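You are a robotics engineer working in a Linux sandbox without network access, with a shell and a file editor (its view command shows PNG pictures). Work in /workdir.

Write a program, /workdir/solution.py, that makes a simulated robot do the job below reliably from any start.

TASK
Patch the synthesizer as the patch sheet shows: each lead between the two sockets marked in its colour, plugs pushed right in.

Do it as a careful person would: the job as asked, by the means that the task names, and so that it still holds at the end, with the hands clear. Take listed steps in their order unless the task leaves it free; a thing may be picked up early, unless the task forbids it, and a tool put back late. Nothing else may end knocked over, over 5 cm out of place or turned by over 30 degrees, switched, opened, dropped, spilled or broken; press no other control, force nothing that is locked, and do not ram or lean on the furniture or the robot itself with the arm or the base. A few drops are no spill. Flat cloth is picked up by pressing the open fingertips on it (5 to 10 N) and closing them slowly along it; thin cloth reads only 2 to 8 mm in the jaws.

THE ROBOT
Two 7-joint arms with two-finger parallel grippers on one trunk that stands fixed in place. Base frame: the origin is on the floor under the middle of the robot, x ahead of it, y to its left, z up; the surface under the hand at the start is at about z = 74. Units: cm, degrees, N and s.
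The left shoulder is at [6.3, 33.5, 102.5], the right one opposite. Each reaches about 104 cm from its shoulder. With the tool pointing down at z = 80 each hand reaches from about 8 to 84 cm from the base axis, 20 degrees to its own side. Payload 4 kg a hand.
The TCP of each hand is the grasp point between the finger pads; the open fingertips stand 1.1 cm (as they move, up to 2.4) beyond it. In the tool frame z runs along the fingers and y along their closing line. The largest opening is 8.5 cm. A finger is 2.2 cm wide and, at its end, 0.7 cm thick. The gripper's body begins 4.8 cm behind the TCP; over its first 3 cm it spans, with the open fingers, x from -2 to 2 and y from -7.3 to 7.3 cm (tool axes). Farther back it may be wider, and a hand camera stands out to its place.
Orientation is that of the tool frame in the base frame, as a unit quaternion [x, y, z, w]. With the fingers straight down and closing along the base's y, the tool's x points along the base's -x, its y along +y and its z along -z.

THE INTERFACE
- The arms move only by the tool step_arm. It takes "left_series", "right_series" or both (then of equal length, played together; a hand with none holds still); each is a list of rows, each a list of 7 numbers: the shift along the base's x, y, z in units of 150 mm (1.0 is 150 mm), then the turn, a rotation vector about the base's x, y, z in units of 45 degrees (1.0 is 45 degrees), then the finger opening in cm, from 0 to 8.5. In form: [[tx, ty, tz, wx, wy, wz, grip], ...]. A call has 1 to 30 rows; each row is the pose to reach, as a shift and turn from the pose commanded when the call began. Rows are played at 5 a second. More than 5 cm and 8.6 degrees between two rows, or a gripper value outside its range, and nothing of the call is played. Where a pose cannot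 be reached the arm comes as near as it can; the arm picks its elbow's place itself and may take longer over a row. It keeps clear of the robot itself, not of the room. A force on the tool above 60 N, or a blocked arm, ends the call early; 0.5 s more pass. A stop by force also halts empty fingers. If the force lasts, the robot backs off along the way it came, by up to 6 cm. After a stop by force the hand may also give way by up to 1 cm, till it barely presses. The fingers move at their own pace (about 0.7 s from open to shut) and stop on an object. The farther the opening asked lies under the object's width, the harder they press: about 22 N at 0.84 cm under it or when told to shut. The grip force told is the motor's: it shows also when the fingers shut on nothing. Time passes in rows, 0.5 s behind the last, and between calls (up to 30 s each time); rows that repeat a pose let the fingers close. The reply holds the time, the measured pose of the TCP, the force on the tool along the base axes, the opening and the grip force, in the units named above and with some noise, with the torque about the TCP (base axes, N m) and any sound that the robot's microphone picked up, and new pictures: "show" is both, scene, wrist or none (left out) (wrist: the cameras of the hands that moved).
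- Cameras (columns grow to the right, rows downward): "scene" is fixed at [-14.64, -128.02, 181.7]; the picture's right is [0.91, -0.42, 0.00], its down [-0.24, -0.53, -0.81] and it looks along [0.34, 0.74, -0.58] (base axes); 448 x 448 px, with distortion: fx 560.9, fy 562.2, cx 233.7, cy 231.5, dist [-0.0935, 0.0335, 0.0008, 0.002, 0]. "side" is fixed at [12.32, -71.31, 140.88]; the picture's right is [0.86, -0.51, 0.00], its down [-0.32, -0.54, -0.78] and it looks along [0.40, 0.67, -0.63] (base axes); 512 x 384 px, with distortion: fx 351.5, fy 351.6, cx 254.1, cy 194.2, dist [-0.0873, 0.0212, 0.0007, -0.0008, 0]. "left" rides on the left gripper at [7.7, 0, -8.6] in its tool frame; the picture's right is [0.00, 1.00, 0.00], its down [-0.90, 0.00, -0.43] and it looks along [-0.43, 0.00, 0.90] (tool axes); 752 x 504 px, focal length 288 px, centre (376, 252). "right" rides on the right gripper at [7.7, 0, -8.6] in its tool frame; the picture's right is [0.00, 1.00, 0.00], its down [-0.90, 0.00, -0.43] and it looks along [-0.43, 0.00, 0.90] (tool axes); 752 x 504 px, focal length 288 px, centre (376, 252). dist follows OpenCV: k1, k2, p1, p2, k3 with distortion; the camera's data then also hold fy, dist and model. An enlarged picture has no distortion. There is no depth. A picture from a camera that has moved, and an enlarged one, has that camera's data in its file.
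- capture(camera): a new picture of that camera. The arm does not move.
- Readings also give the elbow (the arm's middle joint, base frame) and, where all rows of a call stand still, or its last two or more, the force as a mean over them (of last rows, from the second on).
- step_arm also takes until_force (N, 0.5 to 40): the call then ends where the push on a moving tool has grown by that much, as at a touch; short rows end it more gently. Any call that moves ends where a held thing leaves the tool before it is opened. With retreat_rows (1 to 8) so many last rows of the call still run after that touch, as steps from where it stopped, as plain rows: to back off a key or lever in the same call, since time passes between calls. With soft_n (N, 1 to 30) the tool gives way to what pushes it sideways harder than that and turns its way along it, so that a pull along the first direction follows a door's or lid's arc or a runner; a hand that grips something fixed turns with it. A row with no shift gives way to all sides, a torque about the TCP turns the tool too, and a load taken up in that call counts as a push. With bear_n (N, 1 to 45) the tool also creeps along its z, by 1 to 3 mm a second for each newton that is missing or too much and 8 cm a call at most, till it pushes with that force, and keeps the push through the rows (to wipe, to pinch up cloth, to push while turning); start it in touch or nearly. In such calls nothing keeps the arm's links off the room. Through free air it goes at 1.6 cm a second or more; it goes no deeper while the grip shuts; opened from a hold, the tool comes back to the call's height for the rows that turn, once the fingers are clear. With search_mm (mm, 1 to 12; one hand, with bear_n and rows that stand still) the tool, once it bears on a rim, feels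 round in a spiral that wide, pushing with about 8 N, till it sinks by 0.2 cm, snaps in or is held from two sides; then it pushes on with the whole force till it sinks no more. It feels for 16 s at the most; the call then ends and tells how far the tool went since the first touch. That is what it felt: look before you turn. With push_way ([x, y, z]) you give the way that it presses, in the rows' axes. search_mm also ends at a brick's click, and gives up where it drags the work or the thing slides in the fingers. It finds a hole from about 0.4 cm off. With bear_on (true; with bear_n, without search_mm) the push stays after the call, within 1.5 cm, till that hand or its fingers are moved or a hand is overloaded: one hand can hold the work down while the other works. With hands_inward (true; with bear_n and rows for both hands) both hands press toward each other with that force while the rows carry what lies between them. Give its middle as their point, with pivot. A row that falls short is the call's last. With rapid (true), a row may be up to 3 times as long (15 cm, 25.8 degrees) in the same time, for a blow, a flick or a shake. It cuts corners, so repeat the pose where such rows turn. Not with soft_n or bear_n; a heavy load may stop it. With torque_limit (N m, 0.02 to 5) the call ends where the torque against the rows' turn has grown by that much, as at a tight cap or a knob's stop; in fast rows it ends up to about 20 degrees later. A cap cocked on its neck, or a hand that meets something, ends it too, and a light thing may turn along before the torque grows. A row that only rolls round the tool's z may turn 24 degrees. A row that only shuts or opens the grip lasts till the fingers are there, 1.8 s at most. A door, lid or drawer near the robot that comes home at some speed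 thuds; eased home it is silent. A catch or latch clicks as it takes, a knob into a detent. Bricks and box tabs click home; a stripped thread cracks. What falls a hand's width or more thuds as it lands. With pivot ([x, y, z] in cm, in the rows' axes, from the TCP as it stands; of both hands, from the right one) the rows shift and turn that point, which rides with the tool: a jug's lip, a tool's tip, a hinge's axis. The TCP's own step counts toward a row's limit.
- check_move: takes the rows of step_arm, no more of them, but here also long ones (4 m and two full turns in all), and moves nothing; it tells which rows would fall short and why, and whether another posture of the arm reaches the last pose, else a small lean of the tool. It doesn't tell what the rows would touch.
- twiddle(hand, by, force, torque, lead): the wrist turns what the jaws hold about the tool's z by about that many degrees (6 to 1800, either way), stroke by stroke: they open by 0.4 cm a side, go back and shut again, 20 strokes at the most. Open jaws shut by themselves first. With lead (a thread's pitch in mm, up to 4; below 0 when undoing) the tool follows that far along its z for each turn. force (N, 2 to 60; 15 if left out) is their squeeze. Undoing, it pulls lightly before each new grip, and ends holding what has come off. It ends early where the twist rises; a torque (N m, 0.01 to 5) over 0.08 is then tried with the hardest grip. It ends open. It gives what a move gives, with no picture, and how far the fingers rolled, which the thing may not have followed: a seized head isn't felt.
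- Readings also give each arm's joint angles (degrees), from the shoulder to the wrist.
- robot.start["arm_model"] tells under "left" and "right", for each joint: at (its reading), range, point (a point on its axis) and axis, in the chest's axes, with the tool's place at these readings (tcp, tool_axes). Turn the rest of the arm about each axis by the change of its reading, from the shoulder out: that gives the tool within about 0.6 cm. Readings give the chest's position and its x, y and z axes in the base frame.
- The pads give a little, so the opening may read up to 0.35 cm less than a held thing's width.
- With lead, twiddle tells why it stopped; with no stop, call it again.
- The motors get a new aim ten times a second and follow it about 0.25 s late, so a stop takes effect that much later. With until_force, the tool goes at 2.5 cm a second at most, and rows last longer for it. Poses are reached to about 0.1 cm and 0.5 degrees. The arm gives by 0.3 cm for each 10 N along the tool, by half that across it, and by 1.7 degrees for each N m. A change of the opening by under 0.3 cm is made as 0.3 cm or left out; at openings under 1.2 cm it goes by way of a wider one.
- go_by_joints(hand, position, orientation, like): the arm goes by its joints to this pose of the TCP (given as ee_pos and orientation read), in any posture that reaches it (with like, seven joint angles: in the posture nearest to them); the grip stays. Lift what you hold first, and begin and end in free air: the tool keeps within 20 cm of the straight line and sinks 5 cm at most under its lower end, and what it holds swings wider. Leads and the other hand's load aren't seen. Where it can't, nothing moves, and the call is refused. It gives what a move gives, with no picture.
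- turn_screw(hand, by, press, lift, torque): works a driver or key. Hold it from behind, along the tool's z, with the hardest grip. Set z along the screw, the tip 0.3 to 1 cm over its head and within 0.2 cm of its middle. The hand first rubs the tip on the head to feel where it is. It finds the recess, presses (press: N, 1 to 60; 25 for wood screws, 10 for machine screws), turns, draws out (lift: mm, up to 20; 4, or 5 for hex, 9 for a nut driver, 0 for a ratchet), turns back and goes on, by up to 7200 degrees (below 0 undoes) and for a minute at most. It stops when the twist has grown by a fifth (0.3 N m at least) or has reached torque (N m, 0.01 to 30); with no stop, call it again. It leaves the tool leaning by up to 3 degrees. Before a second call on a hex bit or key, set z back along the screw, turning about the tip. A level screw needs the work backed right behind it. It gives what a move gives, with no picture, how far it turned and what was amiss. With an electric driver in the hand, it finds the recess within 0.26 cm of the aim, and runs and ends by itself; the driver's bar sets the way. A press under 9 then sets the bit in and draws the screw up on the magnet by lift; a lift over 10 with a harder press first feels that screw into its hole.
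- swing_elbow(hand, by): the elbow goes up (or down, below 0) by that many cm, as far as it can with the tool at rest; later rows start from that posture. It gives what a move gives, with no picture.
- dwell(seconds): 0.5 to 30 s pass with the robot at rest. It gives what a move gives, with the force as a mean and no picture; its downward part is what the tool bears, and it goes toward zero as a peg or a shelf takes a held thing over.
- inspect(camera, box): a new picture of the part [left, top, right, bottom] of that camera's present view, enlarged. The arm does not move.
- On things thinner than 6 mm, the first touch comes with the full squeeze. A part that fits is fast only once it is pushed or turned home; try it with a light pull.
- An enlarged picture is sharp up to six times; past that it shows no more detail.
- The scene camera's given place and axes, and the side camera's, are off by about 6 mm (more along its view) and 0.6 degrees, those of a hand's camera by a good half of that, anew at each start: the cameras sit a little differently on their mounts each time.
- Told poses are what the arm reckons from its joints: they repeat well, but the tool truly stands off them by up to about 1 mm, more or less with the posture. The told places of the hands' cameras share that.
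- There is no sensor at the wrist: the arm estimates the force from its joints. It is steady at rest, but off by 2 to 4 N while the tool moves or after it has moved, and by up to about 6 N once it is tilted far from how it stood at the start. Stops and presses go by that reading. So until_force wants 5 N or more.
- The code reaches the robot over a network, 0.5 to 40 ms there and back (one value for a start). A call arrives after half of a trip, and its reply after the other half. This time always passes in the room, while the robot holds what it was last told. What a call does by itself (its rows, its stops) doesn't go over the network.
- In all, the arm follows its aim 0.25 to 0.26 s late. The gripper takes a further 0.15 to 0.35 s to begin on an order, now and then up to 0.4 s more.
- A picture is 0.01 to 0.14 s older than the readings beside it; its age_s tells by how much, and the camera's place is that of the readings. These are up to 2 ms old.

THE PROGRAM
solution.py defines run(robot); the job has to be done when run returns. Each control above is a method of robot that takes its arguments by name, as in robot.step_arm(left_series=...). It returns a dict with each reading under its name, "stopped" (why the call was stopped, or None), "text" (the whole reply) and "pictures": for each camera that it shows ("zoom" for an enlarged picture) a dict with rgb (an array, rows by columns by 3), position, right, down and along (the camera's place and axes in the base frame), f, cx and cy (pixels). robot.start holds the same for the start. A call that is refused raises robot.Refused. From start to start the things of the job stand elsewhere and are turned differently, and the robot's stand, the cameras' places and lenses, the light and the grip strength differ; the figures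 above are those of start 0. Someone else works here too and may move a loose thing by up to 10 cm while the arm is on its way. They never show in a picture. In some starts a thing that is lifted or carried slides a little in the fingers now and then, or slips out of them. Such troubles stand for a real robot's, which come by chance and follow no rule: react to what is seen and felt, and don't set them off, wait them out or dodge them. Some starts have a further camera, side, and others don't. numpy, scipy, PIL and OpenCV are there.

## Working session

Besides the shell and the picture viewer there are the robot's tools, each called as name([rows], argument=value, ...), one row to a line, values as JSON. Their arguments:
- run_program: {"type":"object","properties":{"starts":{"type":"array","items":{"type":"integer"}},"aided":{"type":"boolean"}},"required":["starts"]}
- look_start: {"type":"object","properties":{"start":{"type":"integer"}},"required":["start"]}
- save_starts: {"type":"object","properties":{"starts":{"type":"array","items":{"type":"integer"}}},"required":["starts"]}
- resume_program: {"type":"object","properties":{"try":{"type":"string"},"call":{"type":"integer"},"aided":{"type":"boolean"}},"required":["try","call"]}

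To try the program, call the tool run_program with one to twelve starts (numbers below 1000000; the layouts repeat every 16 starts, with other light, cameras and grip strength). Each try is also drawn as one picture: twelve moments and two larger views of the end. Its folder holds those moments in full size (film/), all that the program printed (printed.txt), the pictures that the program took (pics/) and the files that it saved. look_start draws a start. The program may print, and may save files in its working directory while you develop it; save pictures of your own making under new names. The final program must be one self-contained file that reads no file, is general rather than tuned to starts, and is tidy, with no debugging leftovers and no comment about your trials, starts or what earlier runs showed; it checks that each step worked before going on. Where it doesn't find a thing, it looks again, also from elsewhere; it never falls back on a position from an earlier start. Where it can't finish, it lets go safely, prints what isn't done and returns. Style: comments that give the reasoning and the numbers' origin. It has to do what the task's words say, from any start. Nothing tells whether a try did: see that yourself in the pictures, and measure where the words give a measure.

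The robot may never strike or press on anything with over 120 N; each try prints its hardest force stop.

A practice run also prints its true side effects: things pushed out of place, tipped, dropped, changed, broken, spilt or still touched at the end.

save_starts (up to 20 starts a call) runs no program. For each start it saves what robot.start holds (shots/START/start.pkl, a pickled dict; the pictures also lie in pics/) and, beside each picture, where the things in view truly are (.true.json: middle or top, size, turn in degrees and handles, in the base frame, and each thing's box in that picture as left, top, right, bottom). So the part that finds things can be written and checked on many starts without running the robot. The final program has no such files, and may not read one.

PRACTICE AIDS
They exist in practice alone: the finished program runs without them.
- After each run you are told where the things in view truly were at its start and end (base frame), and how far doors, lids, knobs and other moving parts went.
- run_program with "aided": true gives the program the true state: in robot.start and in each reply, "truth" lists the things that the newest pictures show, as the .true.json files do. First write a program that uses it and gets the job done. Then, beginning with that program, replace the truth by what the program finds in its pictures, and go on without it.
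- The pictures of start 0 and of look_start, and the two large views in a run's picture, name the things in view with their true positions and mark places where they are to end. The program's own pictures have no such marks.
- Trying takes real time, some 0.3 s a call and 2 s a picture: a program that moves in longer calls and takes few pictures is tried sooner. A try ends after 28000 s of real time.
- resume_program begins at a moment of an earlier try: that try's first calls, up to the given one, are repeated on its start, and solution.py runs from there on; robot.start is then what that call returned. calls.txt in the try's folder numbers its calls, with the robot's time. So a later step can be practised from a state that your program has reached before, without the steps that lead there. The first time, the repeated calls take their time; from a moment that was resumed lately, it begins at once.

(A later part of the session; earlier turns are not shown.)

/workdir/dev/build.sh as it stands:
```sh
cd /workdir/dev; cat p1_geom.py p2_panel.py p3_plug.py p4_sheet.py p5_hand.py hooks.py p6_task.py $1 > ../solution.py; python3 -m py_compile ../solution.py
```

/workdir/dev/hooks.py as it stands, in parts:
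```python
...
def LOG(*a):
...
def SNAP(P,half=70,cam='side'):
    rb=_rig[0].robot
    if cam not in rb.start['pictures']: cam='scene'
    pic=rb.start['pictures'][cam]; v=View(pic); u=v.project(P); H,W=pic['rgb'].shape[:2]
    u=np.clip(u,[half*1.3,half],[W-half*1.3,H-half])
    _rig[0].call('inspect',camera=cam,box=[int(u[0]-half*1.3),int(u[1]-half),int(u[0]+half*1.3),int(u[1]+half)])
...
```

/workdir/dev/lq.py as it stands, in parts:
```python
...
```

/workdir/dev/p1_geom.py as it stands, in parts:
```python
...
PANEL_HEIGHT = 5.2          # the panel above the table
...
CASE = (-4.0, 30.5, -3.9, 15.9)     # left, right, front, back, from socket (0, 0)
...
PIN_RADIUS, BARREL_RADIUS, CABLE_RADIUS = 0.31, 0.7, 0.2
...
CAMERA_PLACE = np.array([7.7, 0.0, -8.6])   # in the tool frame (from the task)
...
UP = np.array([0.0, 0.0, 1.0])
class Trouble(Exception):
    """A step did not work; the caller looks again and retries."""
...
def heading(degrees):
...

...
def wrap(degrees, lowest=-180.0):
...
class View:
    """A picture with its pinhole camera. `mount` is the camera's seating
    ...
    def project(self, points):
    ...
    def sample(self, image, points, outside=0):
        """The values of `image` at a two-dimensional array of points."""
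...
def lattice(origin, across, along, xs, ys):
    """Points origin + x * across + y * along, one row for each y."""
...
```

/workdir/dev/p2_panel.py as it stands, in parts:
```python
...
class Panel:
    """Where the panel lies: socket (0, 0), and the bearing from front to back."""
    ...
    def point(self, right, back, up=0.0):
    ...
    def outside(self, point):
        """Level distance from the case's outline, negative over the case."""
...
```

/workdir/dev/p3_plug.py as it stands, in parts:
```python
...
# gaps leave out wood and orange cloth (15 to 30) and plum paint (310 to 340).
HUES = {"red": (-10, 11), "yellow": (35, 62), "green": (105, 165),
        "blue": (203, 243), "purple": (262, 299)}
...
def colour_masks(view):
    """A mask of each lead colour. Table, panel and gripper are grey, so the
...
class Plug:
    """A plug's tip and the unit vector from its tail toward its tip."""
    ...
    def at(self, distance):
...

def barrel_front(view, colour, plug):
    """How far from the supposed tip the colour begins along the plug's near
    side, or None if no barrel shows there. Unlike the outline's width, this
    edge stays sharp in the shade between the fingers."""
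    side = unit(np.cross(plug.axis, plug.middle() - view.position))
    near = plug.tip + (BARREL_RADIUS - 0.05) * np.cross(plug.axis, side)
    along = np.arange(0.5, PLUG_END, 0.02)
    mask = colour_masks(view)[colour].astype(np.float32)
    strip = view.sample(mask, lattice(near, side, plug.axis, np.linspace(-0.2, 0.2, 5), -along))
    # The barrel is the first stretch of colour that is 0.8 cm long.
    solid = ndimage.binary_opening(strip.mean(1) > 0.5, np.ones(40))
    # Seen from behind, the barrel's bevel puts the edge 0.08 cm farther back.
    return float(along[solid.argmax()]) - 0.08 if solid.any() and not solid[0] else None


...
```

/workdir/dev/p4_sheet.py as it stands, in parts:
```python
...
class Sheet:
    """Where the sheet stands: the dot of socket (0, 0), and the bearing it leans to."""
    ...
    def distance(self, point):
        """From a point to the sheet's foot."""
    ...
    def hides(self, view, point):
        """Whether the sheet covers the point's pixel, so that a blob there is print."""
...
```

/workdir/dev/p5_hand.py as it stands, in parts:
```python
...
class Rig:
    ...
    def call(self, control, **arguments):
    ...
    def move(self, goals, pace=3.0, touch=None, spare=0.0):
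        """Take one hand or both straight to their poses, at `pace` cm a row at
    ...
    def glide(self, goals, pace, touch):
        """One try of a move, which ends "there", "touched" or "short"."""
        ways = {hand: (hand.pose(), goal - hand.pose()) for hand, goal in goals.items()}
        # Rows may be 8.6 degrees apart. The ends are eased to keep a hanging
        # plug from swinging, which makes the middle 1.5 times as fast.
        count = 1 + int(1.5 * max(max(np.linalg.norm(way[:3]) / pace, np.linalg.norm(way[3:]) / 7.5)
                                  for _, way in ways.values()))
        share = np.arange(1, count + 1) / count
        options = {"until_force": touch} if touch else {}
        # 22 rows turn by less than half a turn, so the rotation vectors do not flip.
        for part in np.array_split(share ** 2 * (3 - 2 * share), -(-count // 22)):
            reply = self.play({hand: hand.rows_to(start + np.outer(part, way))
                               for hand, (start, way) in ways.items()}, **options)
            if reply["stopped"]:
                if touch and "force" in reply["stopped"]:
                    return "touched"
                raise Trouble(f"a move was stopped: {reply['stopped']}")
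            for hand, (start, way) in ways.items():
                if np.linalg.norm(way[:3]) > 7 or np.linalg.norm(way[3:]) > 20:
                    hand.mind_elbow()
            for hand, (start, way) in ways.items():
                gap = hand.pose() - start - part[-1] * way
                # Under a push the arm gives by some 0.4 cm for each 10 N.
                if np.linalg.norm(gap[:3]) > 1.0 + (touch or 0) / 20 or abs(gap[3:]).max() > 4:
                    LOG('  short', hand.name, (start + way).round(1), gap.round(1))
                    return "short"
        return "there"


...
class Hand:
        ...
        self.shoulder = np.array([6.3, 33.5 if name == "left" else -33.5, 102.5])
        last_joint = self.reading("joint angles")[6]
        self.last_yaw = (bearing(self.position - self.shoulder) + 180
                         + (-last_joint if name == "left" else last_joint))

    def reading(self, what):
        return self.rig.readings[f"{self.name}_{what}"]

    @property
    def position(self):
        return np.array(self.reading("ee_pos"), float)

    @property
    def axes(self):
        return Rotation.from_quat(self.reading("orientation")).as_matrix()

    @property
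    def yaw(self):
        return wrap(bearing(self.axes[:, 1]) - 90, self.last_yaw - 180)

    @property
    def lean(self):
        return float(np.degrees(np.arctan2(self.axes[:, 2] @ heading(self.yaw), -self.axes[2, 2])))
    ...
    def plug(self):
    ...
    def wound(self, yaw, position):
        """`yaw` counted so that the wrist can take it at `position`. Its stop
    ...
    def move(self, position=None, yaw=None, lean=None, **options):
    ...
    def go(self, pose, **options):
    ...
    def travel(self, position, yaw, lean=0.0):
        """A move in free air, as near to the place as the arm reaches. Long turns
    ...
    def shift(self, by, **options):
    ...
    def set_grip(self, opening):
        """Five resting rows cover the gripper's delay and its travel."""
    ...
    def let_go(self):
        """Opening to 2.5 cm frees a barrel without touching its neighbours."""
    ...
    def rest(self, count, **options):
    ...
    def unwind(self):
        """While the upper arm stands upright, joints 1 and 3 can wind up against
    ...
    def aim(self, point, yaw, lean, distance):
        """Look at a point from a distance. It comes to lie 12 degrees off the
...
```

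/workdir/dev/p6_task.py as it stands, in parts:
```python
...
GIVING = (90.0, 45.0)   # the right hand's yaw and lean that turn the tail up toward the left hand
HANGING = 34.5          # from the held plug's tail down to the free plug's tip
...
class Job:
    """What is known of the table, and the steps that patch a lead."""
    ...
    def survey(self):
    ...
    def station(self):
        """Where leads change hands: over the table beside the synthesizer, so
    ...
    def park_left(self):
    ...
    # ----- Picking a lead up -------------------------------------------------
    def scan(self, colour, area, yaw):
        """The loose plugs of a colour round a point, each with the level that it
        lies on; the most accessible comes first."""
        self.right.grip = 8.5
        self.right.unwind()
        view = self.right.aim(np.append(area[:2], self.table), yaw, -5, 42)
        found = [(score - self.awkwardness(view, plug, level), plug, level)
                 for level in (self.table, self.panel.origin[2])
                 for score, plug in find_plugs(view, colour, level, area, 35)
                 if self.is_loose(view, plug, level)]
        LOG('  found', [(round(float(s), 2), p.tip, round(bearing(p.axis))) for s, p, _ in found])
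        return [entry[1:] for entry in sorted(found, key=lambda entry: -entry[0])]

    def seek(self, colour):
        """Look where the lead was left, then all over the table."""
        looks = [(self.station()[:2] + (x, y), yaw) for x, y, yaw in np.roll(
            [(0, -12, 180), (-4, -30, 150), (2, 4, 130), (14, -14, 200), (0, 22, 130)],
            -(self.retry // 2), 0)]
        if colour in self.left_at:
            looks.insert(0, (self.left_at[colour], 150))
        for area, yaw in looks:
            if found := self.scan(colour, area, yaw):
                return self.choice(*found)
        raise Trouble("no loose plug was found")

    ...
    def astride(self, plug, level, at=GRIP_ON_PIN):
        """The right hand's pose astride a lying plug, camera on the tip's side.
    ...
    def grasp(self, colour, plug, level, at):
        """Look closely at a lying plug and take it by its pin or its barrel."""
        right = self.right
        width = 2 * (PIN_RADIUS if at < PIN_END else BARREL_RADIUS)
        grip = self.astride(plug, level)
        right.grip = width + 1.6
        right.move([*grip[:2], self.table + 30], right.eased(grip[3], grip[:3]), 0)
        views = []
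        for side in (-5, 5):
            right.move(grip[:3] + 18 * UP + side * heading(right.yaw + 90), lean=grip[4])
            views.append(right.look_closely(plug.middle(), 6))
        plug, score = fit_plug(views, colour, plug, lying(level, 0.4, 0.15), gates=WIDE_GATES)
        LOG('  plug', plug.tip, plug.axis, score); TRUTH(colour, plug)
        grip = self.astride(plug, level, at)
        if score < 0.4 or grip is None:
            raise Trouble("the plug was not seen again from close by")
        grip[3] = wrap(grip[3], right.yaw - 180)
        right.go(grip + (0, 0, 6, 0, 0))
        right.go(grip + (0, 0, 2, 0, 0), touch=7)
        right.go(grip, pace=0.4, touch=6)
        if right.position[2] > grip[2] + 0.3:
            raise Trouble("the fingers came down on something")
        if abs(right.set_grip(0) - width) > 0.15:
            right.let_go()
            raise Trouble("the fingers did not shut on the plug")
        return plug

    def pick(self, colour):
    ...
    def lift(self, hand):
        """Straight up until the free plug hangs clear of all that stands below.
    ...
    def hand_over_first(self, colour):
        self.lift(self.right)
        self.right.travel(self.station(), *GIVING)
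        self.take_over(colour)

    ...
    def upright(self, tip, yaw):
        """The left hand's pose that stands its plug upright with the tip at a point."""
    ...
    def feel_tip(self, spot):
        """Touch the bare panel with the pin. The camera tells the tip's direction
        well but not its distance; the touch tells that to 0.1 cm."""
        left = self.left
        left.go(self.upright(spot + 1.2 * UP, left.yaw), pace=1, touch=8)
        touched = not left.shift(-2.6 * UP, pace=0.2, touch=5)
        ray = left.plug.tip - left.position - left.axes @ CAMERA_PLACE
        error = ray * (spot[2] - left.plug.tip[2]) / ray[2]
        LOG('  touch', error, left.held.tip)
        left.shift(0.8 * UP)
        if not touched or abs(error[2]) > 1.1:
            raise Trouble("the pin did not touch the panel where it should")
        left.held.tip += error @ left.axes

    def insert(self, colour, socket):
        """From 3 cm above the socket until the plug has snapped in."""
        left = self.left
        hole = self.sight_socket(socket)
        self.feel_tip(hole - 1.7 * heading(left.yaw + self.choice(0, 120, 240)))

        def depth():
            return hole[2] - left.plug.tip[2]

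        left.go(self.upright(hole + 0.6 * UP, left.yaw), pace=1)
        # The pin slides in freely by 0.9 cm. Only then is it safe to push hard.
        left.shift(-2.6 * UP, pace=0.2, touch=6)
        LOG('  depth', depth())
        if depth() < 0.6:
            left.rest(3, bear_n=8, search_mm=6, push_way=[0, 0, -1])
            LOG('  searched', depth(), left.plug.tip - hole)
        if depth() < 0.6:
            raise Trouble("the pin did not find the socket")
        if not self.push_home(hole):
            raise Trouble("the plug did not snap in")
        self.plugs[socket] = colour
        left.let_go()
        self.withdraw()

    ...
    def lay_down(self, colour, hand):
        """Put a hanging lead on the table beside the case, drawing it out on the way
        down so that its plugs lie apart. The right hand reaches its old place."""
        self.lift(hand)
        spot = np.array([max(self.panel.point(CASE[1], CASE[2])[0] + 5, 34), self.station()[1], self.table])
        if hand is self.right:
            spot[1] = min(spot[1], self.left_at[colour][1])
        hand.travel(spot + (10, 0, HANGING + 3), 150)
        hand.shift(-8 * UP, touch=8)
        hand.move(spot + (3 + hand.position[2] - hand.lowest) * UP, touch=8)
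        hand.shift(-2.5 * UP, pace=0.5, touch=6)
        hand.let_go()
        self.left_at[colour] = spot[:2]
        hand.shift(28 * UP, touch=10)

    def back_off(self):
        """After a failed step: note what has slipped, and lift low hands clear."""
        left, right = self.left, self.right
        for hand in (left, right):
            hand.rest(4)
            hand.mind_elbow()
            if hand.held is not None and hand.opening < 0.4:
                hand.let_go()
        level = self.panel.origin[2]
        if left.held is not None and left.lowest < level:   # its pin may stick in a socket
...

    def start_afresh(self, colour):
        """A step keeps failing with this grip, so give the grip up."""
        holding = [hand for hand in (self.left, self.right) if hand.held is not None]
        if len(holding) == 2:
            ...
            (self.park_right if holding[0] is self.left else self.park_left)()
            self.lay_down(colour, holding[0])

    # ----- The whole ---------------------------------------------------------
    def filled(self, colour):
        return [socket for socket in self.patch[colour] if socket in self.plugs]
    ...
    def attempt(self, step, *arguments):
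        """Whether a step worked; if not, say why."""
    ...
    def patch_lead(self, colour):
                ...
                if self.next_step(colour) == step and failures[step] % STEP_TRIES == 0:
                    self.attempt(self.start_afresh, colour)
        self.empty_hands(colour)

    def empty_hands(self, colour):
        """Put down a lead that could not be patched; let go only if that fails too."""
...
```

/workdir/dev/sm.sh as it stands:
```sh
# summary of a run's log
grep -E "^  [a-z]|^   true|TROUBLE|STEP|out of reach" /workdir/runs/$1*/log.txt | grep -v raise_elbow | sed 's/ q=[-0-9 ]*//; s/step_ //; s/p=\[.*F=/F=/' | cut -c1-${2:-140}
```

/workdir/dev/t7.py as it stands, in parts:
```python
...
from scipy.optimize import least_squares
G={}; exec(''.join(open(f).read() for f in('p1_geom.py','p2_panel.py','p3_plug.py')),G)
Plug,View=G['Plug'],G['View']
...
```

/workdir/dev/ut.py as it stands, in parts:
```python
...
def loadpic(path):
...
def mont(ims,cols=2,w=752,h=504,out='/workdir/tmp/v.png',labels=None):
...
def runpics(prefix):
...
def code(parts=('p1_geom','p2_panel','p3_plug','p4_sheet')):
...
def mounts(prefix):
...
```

```bash
cd /workdir/dev; mkdir -p bak046; cp p*.py bak046/; cat > e1.py <<'E'
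def sub(f,a,b):
    s=open(f).read(); assert s.count(a)==1,(f,a,s.count(a)); open(f,'w').write(s.replace(a,b))
sub('p3_plug.py','"yellow": (35, 62)','"yellow": (33, 62)')
sub('p3_plug.py','''lattice(near, side, plug.axis, np.linspace(-0.2, 0.2, 5), -along))
    # The barrel is the first stretch of colour that is 0.8 cm long.
    solid = ndimage.binary_opening(strip.mean(1) > 0.5, np.ones(40))''','''lattice(near, side, plug.axis, np.linspace(-0.5, 0.5, 11), -along))
    # The barrel is the first stretch of colour that is 0.8 cm long. A quarter
    # of its width will do, as gloss and shade take the colour off the rest.
    solid = ndimage.binary_opening(strip.mean(1) > 0.25, np.ones(40))''')
sub('p3_plug.py','''def barrel_front(''','''def find_strands(view, colour, level, near, reach):
    """Places to take a lead by its cable, each as the tip of a plug that lies along
    it. First come those with nothing else close by and some 5 cm from a barrel."""
    scale = 10
    steps = np.arange(-reach, reach, 1 / scale)
    points = lattice(np.array([near[0], near[1], level + CABLE_RADIUS]), heading(0), heading(90),
                     steps, steps)
    flat = {name: view.sample(mask.astype(np.float32), points) > 0.5
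            for name, mask in colour_masks(view).items()}
    labels, _ = ndimage.label(flat[colour])
    own = flat[colour] & (np.bincount(labels.ravel())[labels] > 2 * scale ** 2)    # no specks
    thick = ndimage.distance_transform_edt(own) > 0.45 * scale
    cost = (ndimage.uniform_filter(sum(flat.values()).astype(float), 5 * scale)
            + 0.01 * abs(ndimage.distance_transform_edt(~thick) / scale - 5))
    places = points[own]
    for place in places[np.argsort(cost[own])[::10]]:
        piece = places[np.linalg.norm(places - place, axis=1) < 1.2]
        yield Plug(piece.mean(0), np.linalg.svd(piece - piece.mean(0), full_matrices=False)[2][0])


def barrel_front(''')

sub('p5_hand.py','''            for hand, (start, way) in ways.items():
                if np.linalg.norm(way[:3]) > 7''','''            for hand, (start, way) in ways.items():
                if hand.slipped:
                    raise Trouble("the plug has slipped out of the fingers")
                if np.linalg.norm(way[:3]) > 7''')
sub('p5_hand.py','''    @property
    def force(self):''','''    @property
    def slipped(self):
        """The pin, the thinnest part that is held, reads 0.6 cm."""
        return self.held is not None and self.opening < 0.4

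    @property
    def force(self):''')

f='p6_task.py'
sub(f,'''            if hand.held is not None and hand.opening < 0.4:''','''            if hand.slipped:''')
sub(f,'''    def scan(self, colour, area, yaw):
        """The loose plugs of a colour round a point, each with the level that it
        lies on; the most accessible comes first."""
        self.right.grip = 8.5
        self.right.unwind()
        view = self.right.aim(np.append(area[:2], self.table), yaw, -5, 42)
''','''    def look_down(self, area, yaw):
        self.right.grip = 8.5
        self.right.unwind()
        return self.right.aim(np.append(area[:2], self.table), yaw, -5, 42)

    def areas(self, colour):
        """Where to look, and with which yaw: where the lead was left, then all over the table."""
        looks = [(self.station()[:2] + (x, y), yaw) for x, y, yaw in np.roll(
            [(0, -12, 180), (-4, -30, 150), (2, 4, 130), (14, -14, 200), (0, 22, 130)],
            -(self.retry // 2), 0)]
        return [(self.left_at[colour], 150)] + looks if colour in self.left_at else looks

    def scan(self, colour, area, yaw):
        """The loose plugs of a colour round a point, each with the level that it
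        lies on; the most accessible comes first."""
        view = self.look_down(area, yaw)
''')
sub(f,'''        """Look where the lead was left, then all over the table."""
        looks = [(self.station()[:2] + (x, y), yaw) for x, y, yaw in np.roll(
            [(0, -12, 180), (-4, -30, 150), (2, 4, 130), (14, -14, 200), (0, 22, 130)],
            -(self.retry // 2), 0)]
        if colour in self.left_at:
            looks.insert(0, (self.left_at[colour], 150))
        for area, yaw in looks:
''','''        for area, yaw in self.areas(colour):
''')
sub(f,'''        self.lift(self.right)
        self.right.travel(self.station(), *GIVING)
''','''        right = self.right
        self.lift(right)
        # A tug on the cable turns the plug down in the fingers. More lean makes up for it.
        sag = np.degrees(np.arctan2(-right.held.axis[2], right.held.axis[0]))
        right.travel(self.station(), GIVING[0], np.clip(25 + sag, GIVING[1], 85))
''')
sub(f,'''        well but not its distance; the touch tells that to 0.1 cm."""
        left = self.left
        left.go(self.upright(spot + 1.2 * UP, left.yaw), pace=1, touch=8)
        touched = not left.shift(-2.6 * UP, pace=0.2, touch=5)
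        ray = left.plug.tip - left.position - left.axes @ CAMERA_PLACE
        error = ray * (spot[2] - left.plug.tip[2]) / ray[2]
        LOG('  touch', error, left.held.tip)
        left.shift(0.8 * UP)
        if not touched or abs(error[2]) > 1.1:
            raise Trouble("the pin did not touch the panel where it should")
        left.held.tip += error @ left.axes
''','''        well but not its distance; the touch tells that to 0.1 cm. A touch that
        is far off is repeated, as a cable's pull can stop the hand too."""
        left = self.left
        left.go(self.upright(spot + 1.2 * UP, left.yaw), pace=1, touch=8)
        for _ in range(3):
            touched = not left.shift(-2.6 * UP, pace=0.2, touch=5)
            ray = left.plug.tip - left.position - left.axes @ CAMERA_PLACE
            error = ray * (spot[2] - left.plug.tip[2]) / ray[2]
            LOG('  touch', error, left.held.tip)
            left.shift(0.8 * UP)
            if not touched or abs(error[2]) > 1.1:
                break
            left.held.tip += error @ left.axes
            if abs(error[2]) < 0.25:
                return
        raise Trouble("the pin did not touch the panel where it should")
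''')
sub(f,'''        # The pin slides in freely by 0.9 cm. Only then is it safe to push hard.
''','''        # The pin slides in freely by a good 1 cm. Only then is it safe to push hard.
''')
sub(f,'''        if depth() < 0.6:
            left.rest''','''        if depth() < 0.85:
            left.rest''')
sub(f,'''        if depth() < 0.6:
            raise''','''        if depth() < 0.85:
            raise''')
sub(f,'''        """Put a hanging lead on the table beside the case, drawing it out on the way
        down so that its plugs lie apart. The right hand reaches its old place."""
        self.lift(hand)
        spot = np.array([max(self.panel.point(CASE[1], CASE[2])[0] + 5, 34), self.station()[1], self.table])
        if hand is self.right:
            spot[1] = min(spot[1], self.left_at[colour][1])
        hand.travel(spot + (10, 0, HANGING + 3), 150)
        hand.shift(-8 * UP, touch=8)
        hand.move(spot + (3 + hand.position[2] - hand.lowest) * UP, touch=8)
        hand.shift(-2.5 * UP, pace=0.5, touch=6)
        hand.let_go()
        self.left_at[colour] = spot[:2]
        hand.shift(28 * UP, touch=10)
''','''        """Put a hanging lead on the table beside the case. The free plug lands first,
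        and the hand goes on by 14 cm on the way down, so that the plugs lie apart.
        The right hand reaches the lead's old place, which is clear of other leads."""
        self.lift(hand)
        spot = self.station() * (1, 1, 0) + self.table * UP
        if hand is self.right:
            spot[1] = min(spot[1], self.left_at[colour][1])
        hand.travel(spot + (-5, 0, HANGING + 3), 180)
        hand.shift(-10 * UP, touch=8)
        hand.move(spot + (9, 0, 3 + hand.position[2] - hand.lowest), touch=8)
        hand.shift(-2.5 * UP, pace=0.5, touch=6)
        hand.let_go()
        self.left_at[colour] = spot[:2]
        hand.shift(28 * UP, touch=10)

    def spread(self, colour):
        """Neither plug can be taken as they lie, perhaps one on the other. So the
        lead is lifted by its cable and laid out anew."""
        right = self.right
        self.park_left()
        for area, yaw in self.areas(colour):
            view = self.look_down(area, yaw)
            grips = (self.astride(strand, self.table - 0.1, 0)
                     for strand in find_strands(view, colour, self.table, area, 25)
                     if self.panel.outside(strand.tip) > 4 and self.sheet.distance(strand.tip) > 5
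                     and not self.sheet.hides(view, strand.tip))
            if (grip := next((grip for grip in grips if grip is not None), None)) is not None:
                break
        else:
            raise Trouble("no loose cable was found")
        # Either way round will do, so the camera keeps to the side away from the case.
        grip[3] = wrap(grip[3], 0) % 180 + 0
        right.grip = 3.5
        right.move([*grip[:2], self.table + 20], right.wound(grip[3], grip[:3]), 0)
        LOG('  strand', grip)
        right.move(grip[:3] + 2 * UP, touch=7)
        right.move(grip[:3], pace=0.4, touch=6)
        right.set_grip(0)
        self.left_at[colour] = grip[:2]
        try:
            self.lay_down(colour, right)
        finally:
            right.let_go()
''')
sub(f,'''        """A step keeps failing with this grip, so give the grip up."""
''','''        """A step keeps failing with this grip, or as the lead lies. So change that."""
''')
sub(f,'''            self.lay_down(colour, holding[0])
''','''            self.lay_down(colour, holding[0])
        elif not self.filled(colour) and colour not in self.trapped:
            self.spread(colour)
''')
E
python3 e1.py; grep -n "def outside" -A12 p2_panel.py; cat x4.py | head -40
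```

```text
27:    def outside(self, point):
28-        """Level distance from the case's outline, negative over the case."""
29-        local = self.local(point)
30-        dx = np.maximum(CASE[0] - local[..., 0], local[..., 0] - CASE[1])
31-        dy = np.maximum(CASE[2] - local[..., 1], local[..., 1] - CASE[3])
32-        return np.where((dx > 0) & (dy > 0), np.hypot(dx, dy), np.maximum(dx, dy))
33-
34-
35-def panel_pattern(scale):
36-    """The panel's dark print and knobs, drawn at `scale` pixels per cm."""
37-    xs = np.arange(-2.45, 28.95, 1 / scale)
38-    ys = np.arange(-3.15, 15.1, 1 / scale)
39-    x, y = np.meshgrid(xs, ys)


def run(robot):
    job=Job(robot); left=job.left; right=job.right; _rig[0]=job.rig
    right.grip=8.5; right.last_yaw=90 if right.lean>20 else 180
    right.unwind()
    right.travel(np.array([39,-22,106.]),90,45)
```

```bash
cd /workdir/dev; cat > e2.py <<'E'
exec(open('e1.py').read().split("sub('p3")[0])
f='p6_task.py'; s=open(f).read()
a=s.index('    def spread(self, colour):'); b=s.index('    def back_off(self):')
s=s[:a]+'''    def cable_grip(self, colour):
        """The right hand's pose astride a loose lead's cable, fingertips on the table."""
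        for area, yaw in self.areas(colour):
            view = self.look_down(area, yaw)
            for strand in find_strands(view, colour, self.table, area, 25):
                # Either way round will do; this one keeps the wrist off its stop.
                strand.axis *= -np.sign(strand.axis @ heading(160))
                grip = self.astride(strand, self.table - 0.1, 0)
                if (grip is not None and self.panel.outside(strand.tip) > 4
                        and self.sheet.distance(strand.tip) > 5
                        and not self.sheet.hides(view, strand.tip)):
                    LOG('  strand', grip)
                    return grip
        raise Trouble("no loose cable was found")

    def spread(self, colour):
        """Neither plug can be taken as they lie, perhaps one on the other. So the
        lead is lifted by its cable and laid out anew."""
        right = self.right
        self.park_left()
        grip = self.cable_grip(colour)
        self.left_at[colour] = grip[:2]
        right.grip = 3.5
        right.travel(grip[:3] + 18 * UP, *grip[3:])
        right.go(grip + (0, 0, 2, 0, 0), touch=7)
        right.go(grip, pace=0.4, touch=6)
        try:
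            if right.set_grip(0) < CABLE_RADIUS / 2:
                raise Trouble("the fingers missed the cable")
            self.lay_down(colour, right)
        finally:
            right.let_go()

'''+s[b:]
open(f,'w').write(s)
sub(f,'''                    self.attempt(self.start_afresh, colour)
        self.empty_hands(colour)''','''                    if not self.attempt(self.start_afresh, colour):
                        self.attempt(self.back_off)
        self.empty_hands(colour)''')
E
python3 e2.py
cat > x5.py <<'E'

_run=run
def run(robot):
    job=Job(robot); _rig[0]=job.rig
    for h in (job.left,job.right): h.last_yaw=h.wound(h.yaw,h.position)
    job.survey()
    for c in DONE:
        for s in job.patch[c]: job.plugs[s]=c
    TEST(job)
DONE=['yellow']
def TEST(job):
    job.spread('green'); SNAP(np.array([42,-10,74.]),90)
    job.patch_lead('green')
E
cat > x6.py <<'E'

def run(robot):
    job=Job(robot); _rig[0]=job.rig
    m=MOUNTS
    job.left.mount=np.array(m['left']); job.right.mount=np.array(m['right']); job.panel=Panel(m['origin'],m['yaw']); job.table=m['origin'][2]-PANEL_HEIGHT
    for h in (job.left,job.right): h.last_yaw=h.wound(h.yaw,h.position)
    job.patch={'yellow':[(1,0),(2,1)],'green':[(2,0),(3,1)],'red':[(0,0),(4,1)],'blue':[(3,0),(5,1)],'purple':[(4,0),(5,0)]}
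    job.sheet=Sheet(np.array(m['corner'])-Sheet([0,0,0],m['back']).corner,m['back'])
    TEST(job)
E
cat > mk.py <<'E'
import sys,re
from ut import *
m=mounts(sys.argv[1]); run=sorted(glob.glob('/workdir/runs/%s*'%sys.argv[1]))[-1]
l=[x for x in open(run+'/log.txt') if x.startswith('  sheet')][0]
m['corner']=[float(x) for x in l.split('[')[1].split(']')[0].split()]; m['back']=float(l.split(']')[1].split()[0])
print('MOUNTS=',{k:(v.tolist() if hasattr(v,'tolist') else v) for k,v in m.items()})
E
cat > ta.py <<'E'
def TEST(job):
    for s in job.patch['yellow']: job.plugs[s]='yellow'
    job.spread('green'); SNAP(np.array([42,-10,74.]),90)
    job.patch_lead('green')
E
python3 mk.py 046_start72 > m72.py; sh build.sh "m72.py ta.py x6.py"; cat m72.py
```

```text
MOUNTS= {'left': [0.23428, 0.08135, -0.04646, 0.00065, -0.00158, 0.00046], 'origin': [31.06, 35.47, 79.2], 'yaw': 15.440306713833268, 'right': [-0.07182, 0.2413, 0.01909, -0.00472, 0.00189, 0.00167], 'corner': [67.75, -9.57, 74.0], 'back': 16.525529084625987}
```

resume_program(try="046_start72", call=168)

```text
start 72: the program crashed; ended at 477 s after 14 calls; force stops 0; side effects: none; picture: runs/047_start72/film.png
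truly, at the start (base frame, cm): red patch lead middle [54.0, -32.2, 74.3]; red plug middle [43.0, -29.8, 74.7], turned -117.0 degrees; red plug middle [44.5, -26.1, 74.7], turned 68.0 degrees; yellow patch lead middle [43.7, -10.0, 74.3]; yellow plug middle [32.6, -12.0, 74.7], turned -90.0 degrees; yellow plug middle [32.6, -8.0, 74.7], turned 90.0 degrees; green patch lead middle [40.5, 4.2, 74.3]; green plug middle [31.8, -3.1, 74.7], turned -58.0 degrees; green plug middle [29.8, 0.2, 74.7], turned 122.0 degrees; blue patch lead middle [40.4, -32.3, 74.3]; blue plug middle [31.2, -38.8, 74.7], turned -65.0 degrees; blue plug middle [29.5, -35.2, 74.7], turned 116.0 degrees; purple patch lead middle [44.4, -17.8, 74.3]; purple plug middle [33.2, -19.4, 74.7], turned -93.0 degrees; purple plug middle [33.4, -15.4, 74.7], turned 88.0 degrees; synthesizer amp knob middle [48.5, 12.8, 80.1], turned to 135.0 degrees (shut 0.0, open 270.0)
truly, at the end (base frame, cm): red patch lead middle [54.0, -32.2, 74.3]; red plug middle [43.0, -29.8, 74.7], turned -117.0 degrees; red plug middle [44.5, -26.1, 74.7], turned 68.0 degrees; yellow patch lead middle [31.2, 27.5, 83.2]; yellow plug middle [32.5, 30.3, 79.9], turned -174.0 degrees; yellow plug middle [38.9, 26.6, 79.9], turned 2.0 degrees; green patch lead middle [48.1, -16.2, 75.7]; green plug middle [41.3, -10.1, 74.7], turned 37.0 degrees; green plug middle [41.0, -13.5, 74.7], turned 34.0 degrees; blue patch lead middle [40.4, -32.3, 74.3]; blue plug middle [31.2, -38.8, 74.7], turned -65.0 degrees; blue plug middle [29.5, -35.2, 74.7], turned 116.0 degrees; purple patch lead middle [44.3, -18.5, 74.3]; purple plug middle [33.3, -19.3, 74.7], turned -96.0 degrees; purple plug middle [33.1, -15.9, 74.7], turned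 82.0 degrees; synthesizer amp knob middle [48.6, 12.8, 80.0], turned to 135.0 degrees (shut 0.0, open 270.0)
truly, parts that move: synthesizer amp knob turns from 0 (shut) to 270 (open) degrees: 135 at the start, 135 to 135 on the way, 135 at the end; synthesizer filter knob turns from 0 (shut) to 270 (open) degrees: 135 at the start, 135 to 135 on the way, 135 at the end; synthesizer envelope knob turns from 0 (shut) to 270 (open) degrees: 135 at the start, 135 to 135 on the way, 135 at the end; synthesizer tone knob turns from 0 (shut) to 270 (open) degrees: 135 at the start, 135 to 135 on the way, 135 at the end; synthesizer clock knob turns from 0 (shut) to 270 (open) degrees: 135 at the start, 135 to 135 on the way, 135 at the end; synthesizer wobble knob turns from 0 (shut) to 270 (open) degrees: 135 at the start, 135 to 135 on the way, 135 at the end
Traceback (most recent call last):
  File "solution.py", line 1879, in run
    TEST(job)
    ~~~~^^^^^
  File "solution.py", line 1869, in TEST
    job.spread('green'); SNAP(np.array([42,-10,74.]),90)
                         ~~~~^^^^^^^^^^^^^^^^^^^^^^^^^^^
  File "solution.py", line 978, in SNAP
    pic=rb.start['pictures'][cam]; v=View(pic); u=v.project(P); H,W=pic['rgb'].shape[:2]
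        ~~~~~~~~~~~~~~~~~~~~^^^^^
KeyError: 'scene'
```

```bash
cd /workdir/dev; cut -c1-220 ../runs/047_start72/log.txt | sed 's/ q=[-0-9 ]*//'; cat > t_j.py <<'E'
from ut import *
G=code(); P=runpics('046_start72'); m=mounts('046_start72')
v=G['View'](loadpic(P[169][0]),m['right']); im=v.rgb[:,:,::-1].copy()
im=cv2.resize(im,None,fx=4,fy=4,interpolation=cv2.INTER_CUBIC)
for i,s in zip(range(12),G['find_strands'](v,'green',74,[40,-9],25)):
    a,b=(v.project(s.at(d))*4+2 for d in(-.6,.6)); cv2.line(im,tuple(a.astype(int).tolist()),tuple(b.astype(int).tolist()),(0,0,255) if i==0 else (255,255,0),2); print(s.tip,s.axis)
cv2.imwrite('/workdir/tmp/v.png',im[400:1000,1100:1900])
E
python3 t_j.py
```

```text
#1 t=409 step_ r travel>glide p=[ 38.22 -20.98 106.48] y=-180 l=-5 F=[-1.6, 1.7, 0.5] w=8.51 g=0.1
#2 PIC right spread>cable_grip>look_down>aim>look
  strand [ 41.82 -12.44  76.4  109.79   0.  ]
#3 t=413 step_ r travel>glide p=[ 41.81 -12.44  94.33] y=109 l=-1 F=[-1.5, -0.3, 1.7] w=3.53 g=0.0
#4 t=420 step_ r spread>glide p=[ 41.82 -12.49  78.43] y=110 l=0 F=[-0.1, 0.4, 0.8] w=3.53 g=0.0
#5 t=422 step_ r spread>glide p=[ 41.81 -12.42  76.38] y=110 l=0 F=[-0.1, -1.3, 1.3] w=3.53 g=0.0
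#6 t=424 step_ r TEST>spread>set_grip>rest p=[ 41.82 -12.37  76.43] y=110 l=0 F=[-0.4, -1.9, 0.5] w=0.3 g=25.1
#7 t=440 step_ r lift>glide p=[ 41.82 -12.37 114.48] y=110 l=0 F=[-0.2, 0.2, -1.7] w=0.3 g=24.8
#8 t=444 step_ r travel>glide p=[ 34.98 -12.42 111.5 ] y=180 l=-0 F=[0.6, -0.6, -0.5] w=0.3 g=25.0
#9 t=448 step_ r shift>glide p=[ 35.04 -12.47 101.52] y=180 l=-0 F=[-1.0, 0.9, 0.4] w=0.3 g=24.3
#10 t=459 step_ r lay_down>glide p=[ 48.92 -12.44  79.41] y=180 l=-0 F=[-0.3, 0.5, 1.8] w=0.3 g=24.9
#11 t=461 step_ r shift>glide p=[ 48.95 -12.44  76.92] y=180 l=-0 F=[0.3, -0.8, 0.8] w=0.3 g=25.1
#12 t=463 step_ r lay_down>let_go>set_grip>rest p=[ 48.97 -12.47  76.92] y=180 l=-0 F=[0.2, -0.6, 0.7] w=2.51 g=0.1
#13 t=475 step_ r shift>glide p=[ 48.95 -12.42 104.89] y=180 l=-0 F=[-0.2, 0.0, -1.2] w=2.51 g=0.1
#14 t=477 step_ r spread>let_go>set_grip>rest p=[ 48.95 -12.42 104.88] y=180 l=-0 F=[-0.3, -0.1, -1.4] w=2.51 g=0.0
[ 42.   -12.85  74.2 ] [ 0.29 -0.96  0.  ]
[ 42.02 -12.94  74.2 ] [ 0.28 -0.96  0.  ]
[ 42.03 -12.96  74.2 ] [ 0.28 -0.96  0.  ]
[ 42.01 -12.87  74.2 ] [ 0.28 -0.96  0.  ]
[ 41.85 -12.38  74.2 ] [ 0.37 -0.93  0.  ]
[ 41.79 -12.24  74.2 ] [ 0.38 -0.93  0.  ]
[ 41.75 -12.13  74.2 ] [ 0.4  -0.92  0.  ]
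[ 41.7  -12.02  74.2 ] [ 0.41 -0.91  0.  ]
[ 41.63 -11.87  74.2 ] [-0.44  0.9  -0.  ]
[ 42.1 -13.2  74.2] [ 0.23 -0.97  0.  ]
[ 41.45 -11.54  74.2 ] [-0.46  0.89 -0.  ]
[ 42.11 -13.26  74.2 ] [ 0.22 -0.98  0.  ]
```

View /workdir/tmp/v.png

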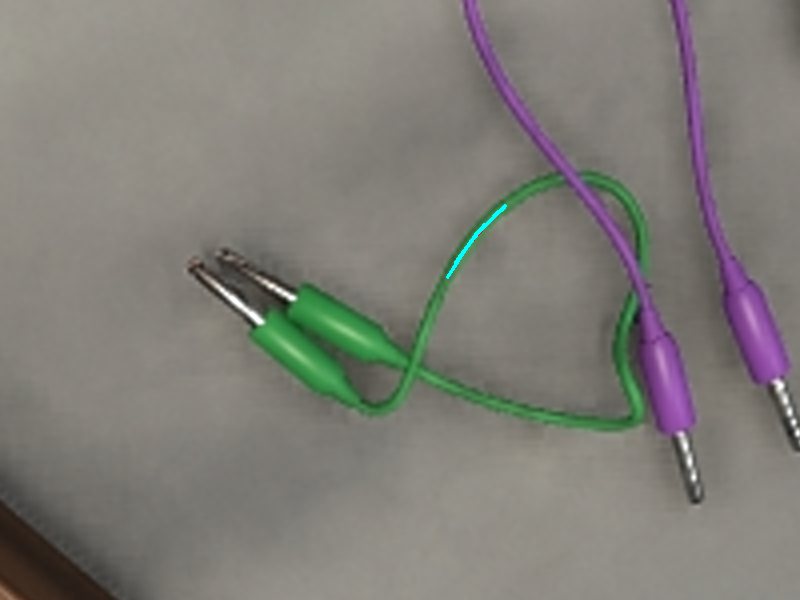

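```bash
cd /workdir/dev; python3 - <<'E'
s=open('hooks.py').read()
s=s.replace("""    if cam not in rb.start['pictures']: cam='scene'
    pic=rb.start['pictures'][cam]; v=View(pic)""","""    if 'scene' not in rb.start['pictures']:
        _rig[0].call('capture',camera='scene'); return
    if cam not in rb.start['pictures']: cam='scene'
    pic=rb.start['pictures'][cam]; v=View(pic)""")
open('hooks.py','w').write(s)
E
cat > ta.py <<'E'
def TEST(job):
    for s in job.patch['yellow']: job.plugs[s]='yellow'
    r=job.right; r.grip=0; r.held=Plug(np.array([1.35,0,1.85]),[1,0,0]); job.left_at['green']=np.array([35,-1.])
    if not job.attempt(job.hand_over_first,'green'):
        job.back_off(); job.hand_over_first('green')
    job.start_afresh('green'); SNAP(None)
    job.pick('green'); job.start_afresh('green'); SNAP(None)
    job.pick('green'); job.hand_over_first('green'); job.start_afresh('green'); SNAP(None)
    job.pick('green'); job.start_afresh('green'); SNAP(None)
    job.patch_lead('green')
E
sh build.sh "m72.py ta.py x6.py"
```

```text
(no output)
```

resume_program(try="046_start72", call=140)

```text
start 72: the program ran to its end; ended at 850 s after 184 calls; force stops 0; side effects: none; picture: runs/048_start72/film.png
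truly, at the start (base frame, cm): red patch lead middle [54.0, -32.2, 74.3]; red plug middle [43.0, -29.8, 74.7], turned -117.0 degrees; red plug middle [44.5, -26.1, 74.7], turned 68.0 degrees; yellow patch lead middle [43.7, -10.0, 74.3]; yellow plug middle [32.6, -12.0, 74.7], turned -90.0 degrees; yellow plug middle [32.6, -8.0, 74.7], turned 90.0 degrees; green patch lead middle [40.5, 4.2, 74.3]; green plug middle [31.8, -3.1, 74.7], turned -58.0 degrees; green plug middle [29.8, 0.2, 74.7], turned 122.0 degrees; blue patch lead middle [40.4, -32.3, 74.3]; blue plug middle [31.2, -38.8, 74.7], turned -65.0 degrees; blue plug middle [29.5, -35.2, 74.7], turned 116.0 degrees; purple patch lead middle [44.4, -17.8, 74.3]; purple plug middle [33.2, -19.4, 74.7], turned -93.0 degrees; purple plug middle [33.4, -15.4, 74.7], turned 88.0 degrees; synthesizer amp knob middle [48.5, 12.8, 80.1], turned to 135.0 degrees (shut 0.0, open 270.0)
truly, at the end (base frame, cm): red patch lead middle [54.0, -32.2, 74.3]; red plug middle [43.0, -29.8, 74.7], turned -117.0 degrees; red plug middle [44.5, -26.1, 74.7], turned 68.0 degrees; yellow patch lead middle [31.2, 27.5, 83.2]; yellow plug middle [32.4, 30.3, 79.9], turned -174.0 degrees; yellow plug middle [38.9, 26.6, 79.9], turned 2.0 degrees; green patch lead middle [37.1, 22.1, 82.3]; green plug middle [33.9, 25.2, 79.9], turned 29.0 degrees; green plug middle [40.3, 21.5, 79.9], turned 102.0 degrees; blue patch lead middle [40.4, -32.3, 74.3]; blue plug middle [31.2, -38.8, 74.7], turned -65.0 degrees; blue plug middle [29.5, -35.2, 74.7], turned 116.0 degrees; purple patch lead middle [44.4, -17.8, 74.3]; purple plug middle [33.2, -19.3, 74.7], turned -94.0 degrees; purple plug middle [33.3, -15.4, 74.7], turned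 89.0 degrees; synthesizer filter knob middle [45.7, 23.0, 80.0], turned to 135.0 degrees (shut 0.0, open 270.0)
truly, parts that move: synthesizer amp knob turns from 0 (shut) to 270 (open) degrees: 135 at the start, 135 to 135 on the way, 135 at the end; synthesizer filter knob turns from 0 (shut) to 270 (open) degrees: 135 at the start, 135 to 135 on the way, 135 at the end; synthesizer envelope knob turns from 0 (shut) to 270 (open) degrees: 135 at the start, 135 to 135 on the way, 135 at the end; synthesizer tone knob turns from 0 (shut) to 270 (open) degrees: 135 at the start, 135 to 135 on the way, 135 at the end; synthesizer clock knob turns from 0 (shut) to 270 (open) degrees: 135 at the start, 135 to 135 on the way, 135 at the end; synthesizer wobble knob turns from 0 (shut) to 270 (open) degrees: 135 at the start, 135 to 135 on the way, 135 at the end
```

```bash
cd /workdir/dev; grep -v "^#[0-9]* t=" ../runs/048_start72/log.txt | grep -v "look_closely" | cut -c1-200; python3 lq.py ../runs/048_start72 1 45 lr 150;  python3 - <<'E'
from ut import *
P=runpics('048'); ks=[k for k in P if 'scan' in P[k][1]]
mont([P[k][0] for k in ks[:6]],3,500,335,labels=ks)
E
```

```text
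STEP green hand_over_first
  handing [-0.08 -0.3   1.9 ] 64.88813174580476 0.7834862385321101
TROUBLE green the plug has turned too far in the fingers
  handing [-0.12 -0.07 -0.19] 0.379378097779719 0.76592082616179
#32 PIC scene TEST>SNAP
#36 PIC right seek>scan>look_down>aim>look
  found [(0.88, array([29.9 , -6.11, 74.79]), 100), (0.88, array([55.56, -9.54, 74.21]), -28)]
  plug [29.92 -6.3  74.44] [-0.17  0.98 -0.06] 0.8689788053949904
#54 PIC scene TEST>SNAP
#56 PIC right seek>scan>look_down>aim>look
  found [(0.75, array([ 24.57, -11.76,  75.13]), 72), (0.46, array([ 50.13, -13.55,  73.98]), -7)]
  plug [ 24.58 -11.78  74.59] [ 0.33  0.94 -0.03] 0.8953488372093024
  handing [-0.09 -0.01 -0.09] 0.742261825369647 0.7348353552859619
#87 PIC scene TEST>SNAP
#91 PIC right seek>scan>look_down>aim>look
  found [(0.81, array([33.95, -7.22, 74.35]), 95), (0.88, array([56.53, -7.79, 74.18]), -15)]
  plug [56.4  -7.88 74.69] [ 0.96 -0.27 -0.01] 0.8694852941176471
#108 PIC scene TEST>SNAP
STEP green pick
#110 PIC right seek>scan>look_down>aim>look
  found [(0.8, array([30.71, -8.89, 74.82]), 73), (0.92, array([50.28, -9.45, 73.89]), -11)]
  plug [50.23 -9.53 74.48] [ 0.98 -0.2  -0.02] 0.8631386861313869
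STEP green hand_over_first
  handing [-0.02 -0.19 -0.21] 0.8192817222310583 0.7859778597785978
STEP green catch
  hanging [ 1.53 -3.12  0.62] 14 18 0.7106741573033708
STEP green plug_first
#144 PIC left attempt>plug_first>follow_panel>look
  panel 0.1216464385542373
  front 2.960000000000002
  ring [ 0.01 -0.14  0.  ]
  touch [0.12 0.02 0.14] [1.83 0.   6.26]
  depth 0.18732262902932462
  searched 1.8661513162164738 [-0.07  0.17 -1.87]
  pushed 3.0072510582296985
STEP green hand_over_second
  handing [-0.14  0.21 -0.12] 0.84369656496063 0.8886925795053003
STEP green plug_second
#172 PIC left attempt>plug_second>follow_panel>look
  panel 0.033708681432865505
  front 2.820000000000002
  ring [-0.09 -0.1   0.  ]
  touch [ 0.07 -0.19  0.24] [1.6  0.   6.44]
  depth 1.7603549603974926
  pushed 2.980856440502933
1 r glide (40 -4 115) -4 -0 F2 w0.6 q 29 20 -18 65 6 96 131 
2 r glide (40 -6 114) -73 0 F1 w0.6 q 34 17 -7 69 2 94 66 
3 r glide (40 -8 113) 159 -0 F2 w0.6 q 47 15 15 74 -4 91 -54 
4 r glide (40 -9 112) 90 0 F2 w0.6 q 53 14 24 77 -6 90 -119 
5 r glide (40 -9 112) 90 45 F3 w0.6 q 30 6 30 104 -50 77 -76 
6 l glide (45 -1 122) 90 -25 F3 w4.0 q 24 19 -6 56 -20 92 58 
8 l glide (35 -1 123) 90 -25 F4 w4.0 q 28 7 -9 72 -19 86 53 
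10 l back_off>rest (35 -1 123) 90 -25 F4 w4.0 q 28 7 -9 72 -19 86 53 
11 r back_off>rest (40 -9 112) 90 45 F4 w0.6 q 30 6 30 104 -50 77 -76 
12 r glide (40 -9 115) 90 -0 F2 w0.6 q 54 14 26 72 -6 94 -119 
13 r glide (40 -9 112) 90 85 F5 w0.6 q 11 26 29 123 -80 105 -30 
14 r glide>mind_elbow (40 -9 112) 90 85 F5 w0.6 q -1 24 14 122 -79 98 -32 right hand out of reach, approached as far as the arm can: row 1
15 l glide (45 4 120) 90 -50 F3 w4.0 q 7 11 -1 86 -50 80 90 
17 l glide (35 4 120) 90 -50 F3 w4.0 q 8 -2 -3 101 -51 76 90 
19 l glide (40 3 119) 90 -50 F4 w4.0 q 8 5 -3 95 -51 76 91 
20 l glide (40 -1 116) 90 -50 F3 w4.0 q 11 7 -6 98 -52 67 91 
21 l glide (40 -3 114) 90 -50 F4 w4.0 q 14 9 -7 100 -52 62 91 
22 l take_over>set_grip>res (40 -3 114) 91 -49 F6 w1.4 q 14 8 -7 100 -52 62 90 
23 r let_go>set_grip>rest (40 -9 112) 90 85 F5 w2.4 q -1 24 14 122 -79 98 -32 
24 r glide (40 -16 113) 90 85 F4 w2.4 q -9 26 17 119 -71 106 -31 
25 r glide (40 -25 108) 90 -0 F1 w2.4 q 22 5 10 95 -1 80 -103 
26 l glide (35 -9 112) 180 -0 F1 w1.4 q 61 28 12 58 -6 95 -51 
27 l glide (35 -9 101) 180 -0 F4 w1.4 q 62 29 11 74 -5 78 -51 
28 l glide (49 -9 83) 180 -0 F1 w1.4 q 50 51 11 68 -9 62 -38 
29 l glide (49 -9 81) 180 -0 F5 w1.4 q 49 52 10 70 -10 59 -38 
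30 l let_go>set_grip>rest (49 -9 81) 180 -0 F3 w2.4 q 49 52 10 70 -10 59 -38 
31 l glide (49 -9 109) -180 0 F1 w2.4 q 47 44 11 33 -8 103 -41 
33 l glide (42 13 112) 145 -0 F1 w2.4 q 35 13 7 78 -2 89 8 
34 l glide (34 34 115) 110 0 F3 w2.4 q 17 -5 18 91 2 93 71 
35 r glide (38 -8 106) 150 -5 F1 w8.5 q 36 13 -6 89 6 77 -73 
37 r glide (34 -8 105) -145 -3 F0 w2.2 q 29 9 -15 96 3 73 -9 
38 r glide (30 -7 104) -80 -0 F1 w2.2 q 25 8 -24 100 4 73 50 
39 r glide (25 -8 95) -80 0 F2 w2.2 q 29 10 -26 117 5 55 42 
41 r glide (35 -7 95) -80 0 F2 w2.2 q 26 19 -21 104 8 58 50 
43 r glide (30 -8 82) -80 0 F1 w2.2 q 34 28 -17 122 15 33 38 
44 r glide (30 -8 79) -80 -0 F2 w2.2 q 35 33 -14 124 18 25 36 
45 r glide (30 -8 76) -81 -0 F1 w2.2 q 37 36 -12 124 19 21 34 
```

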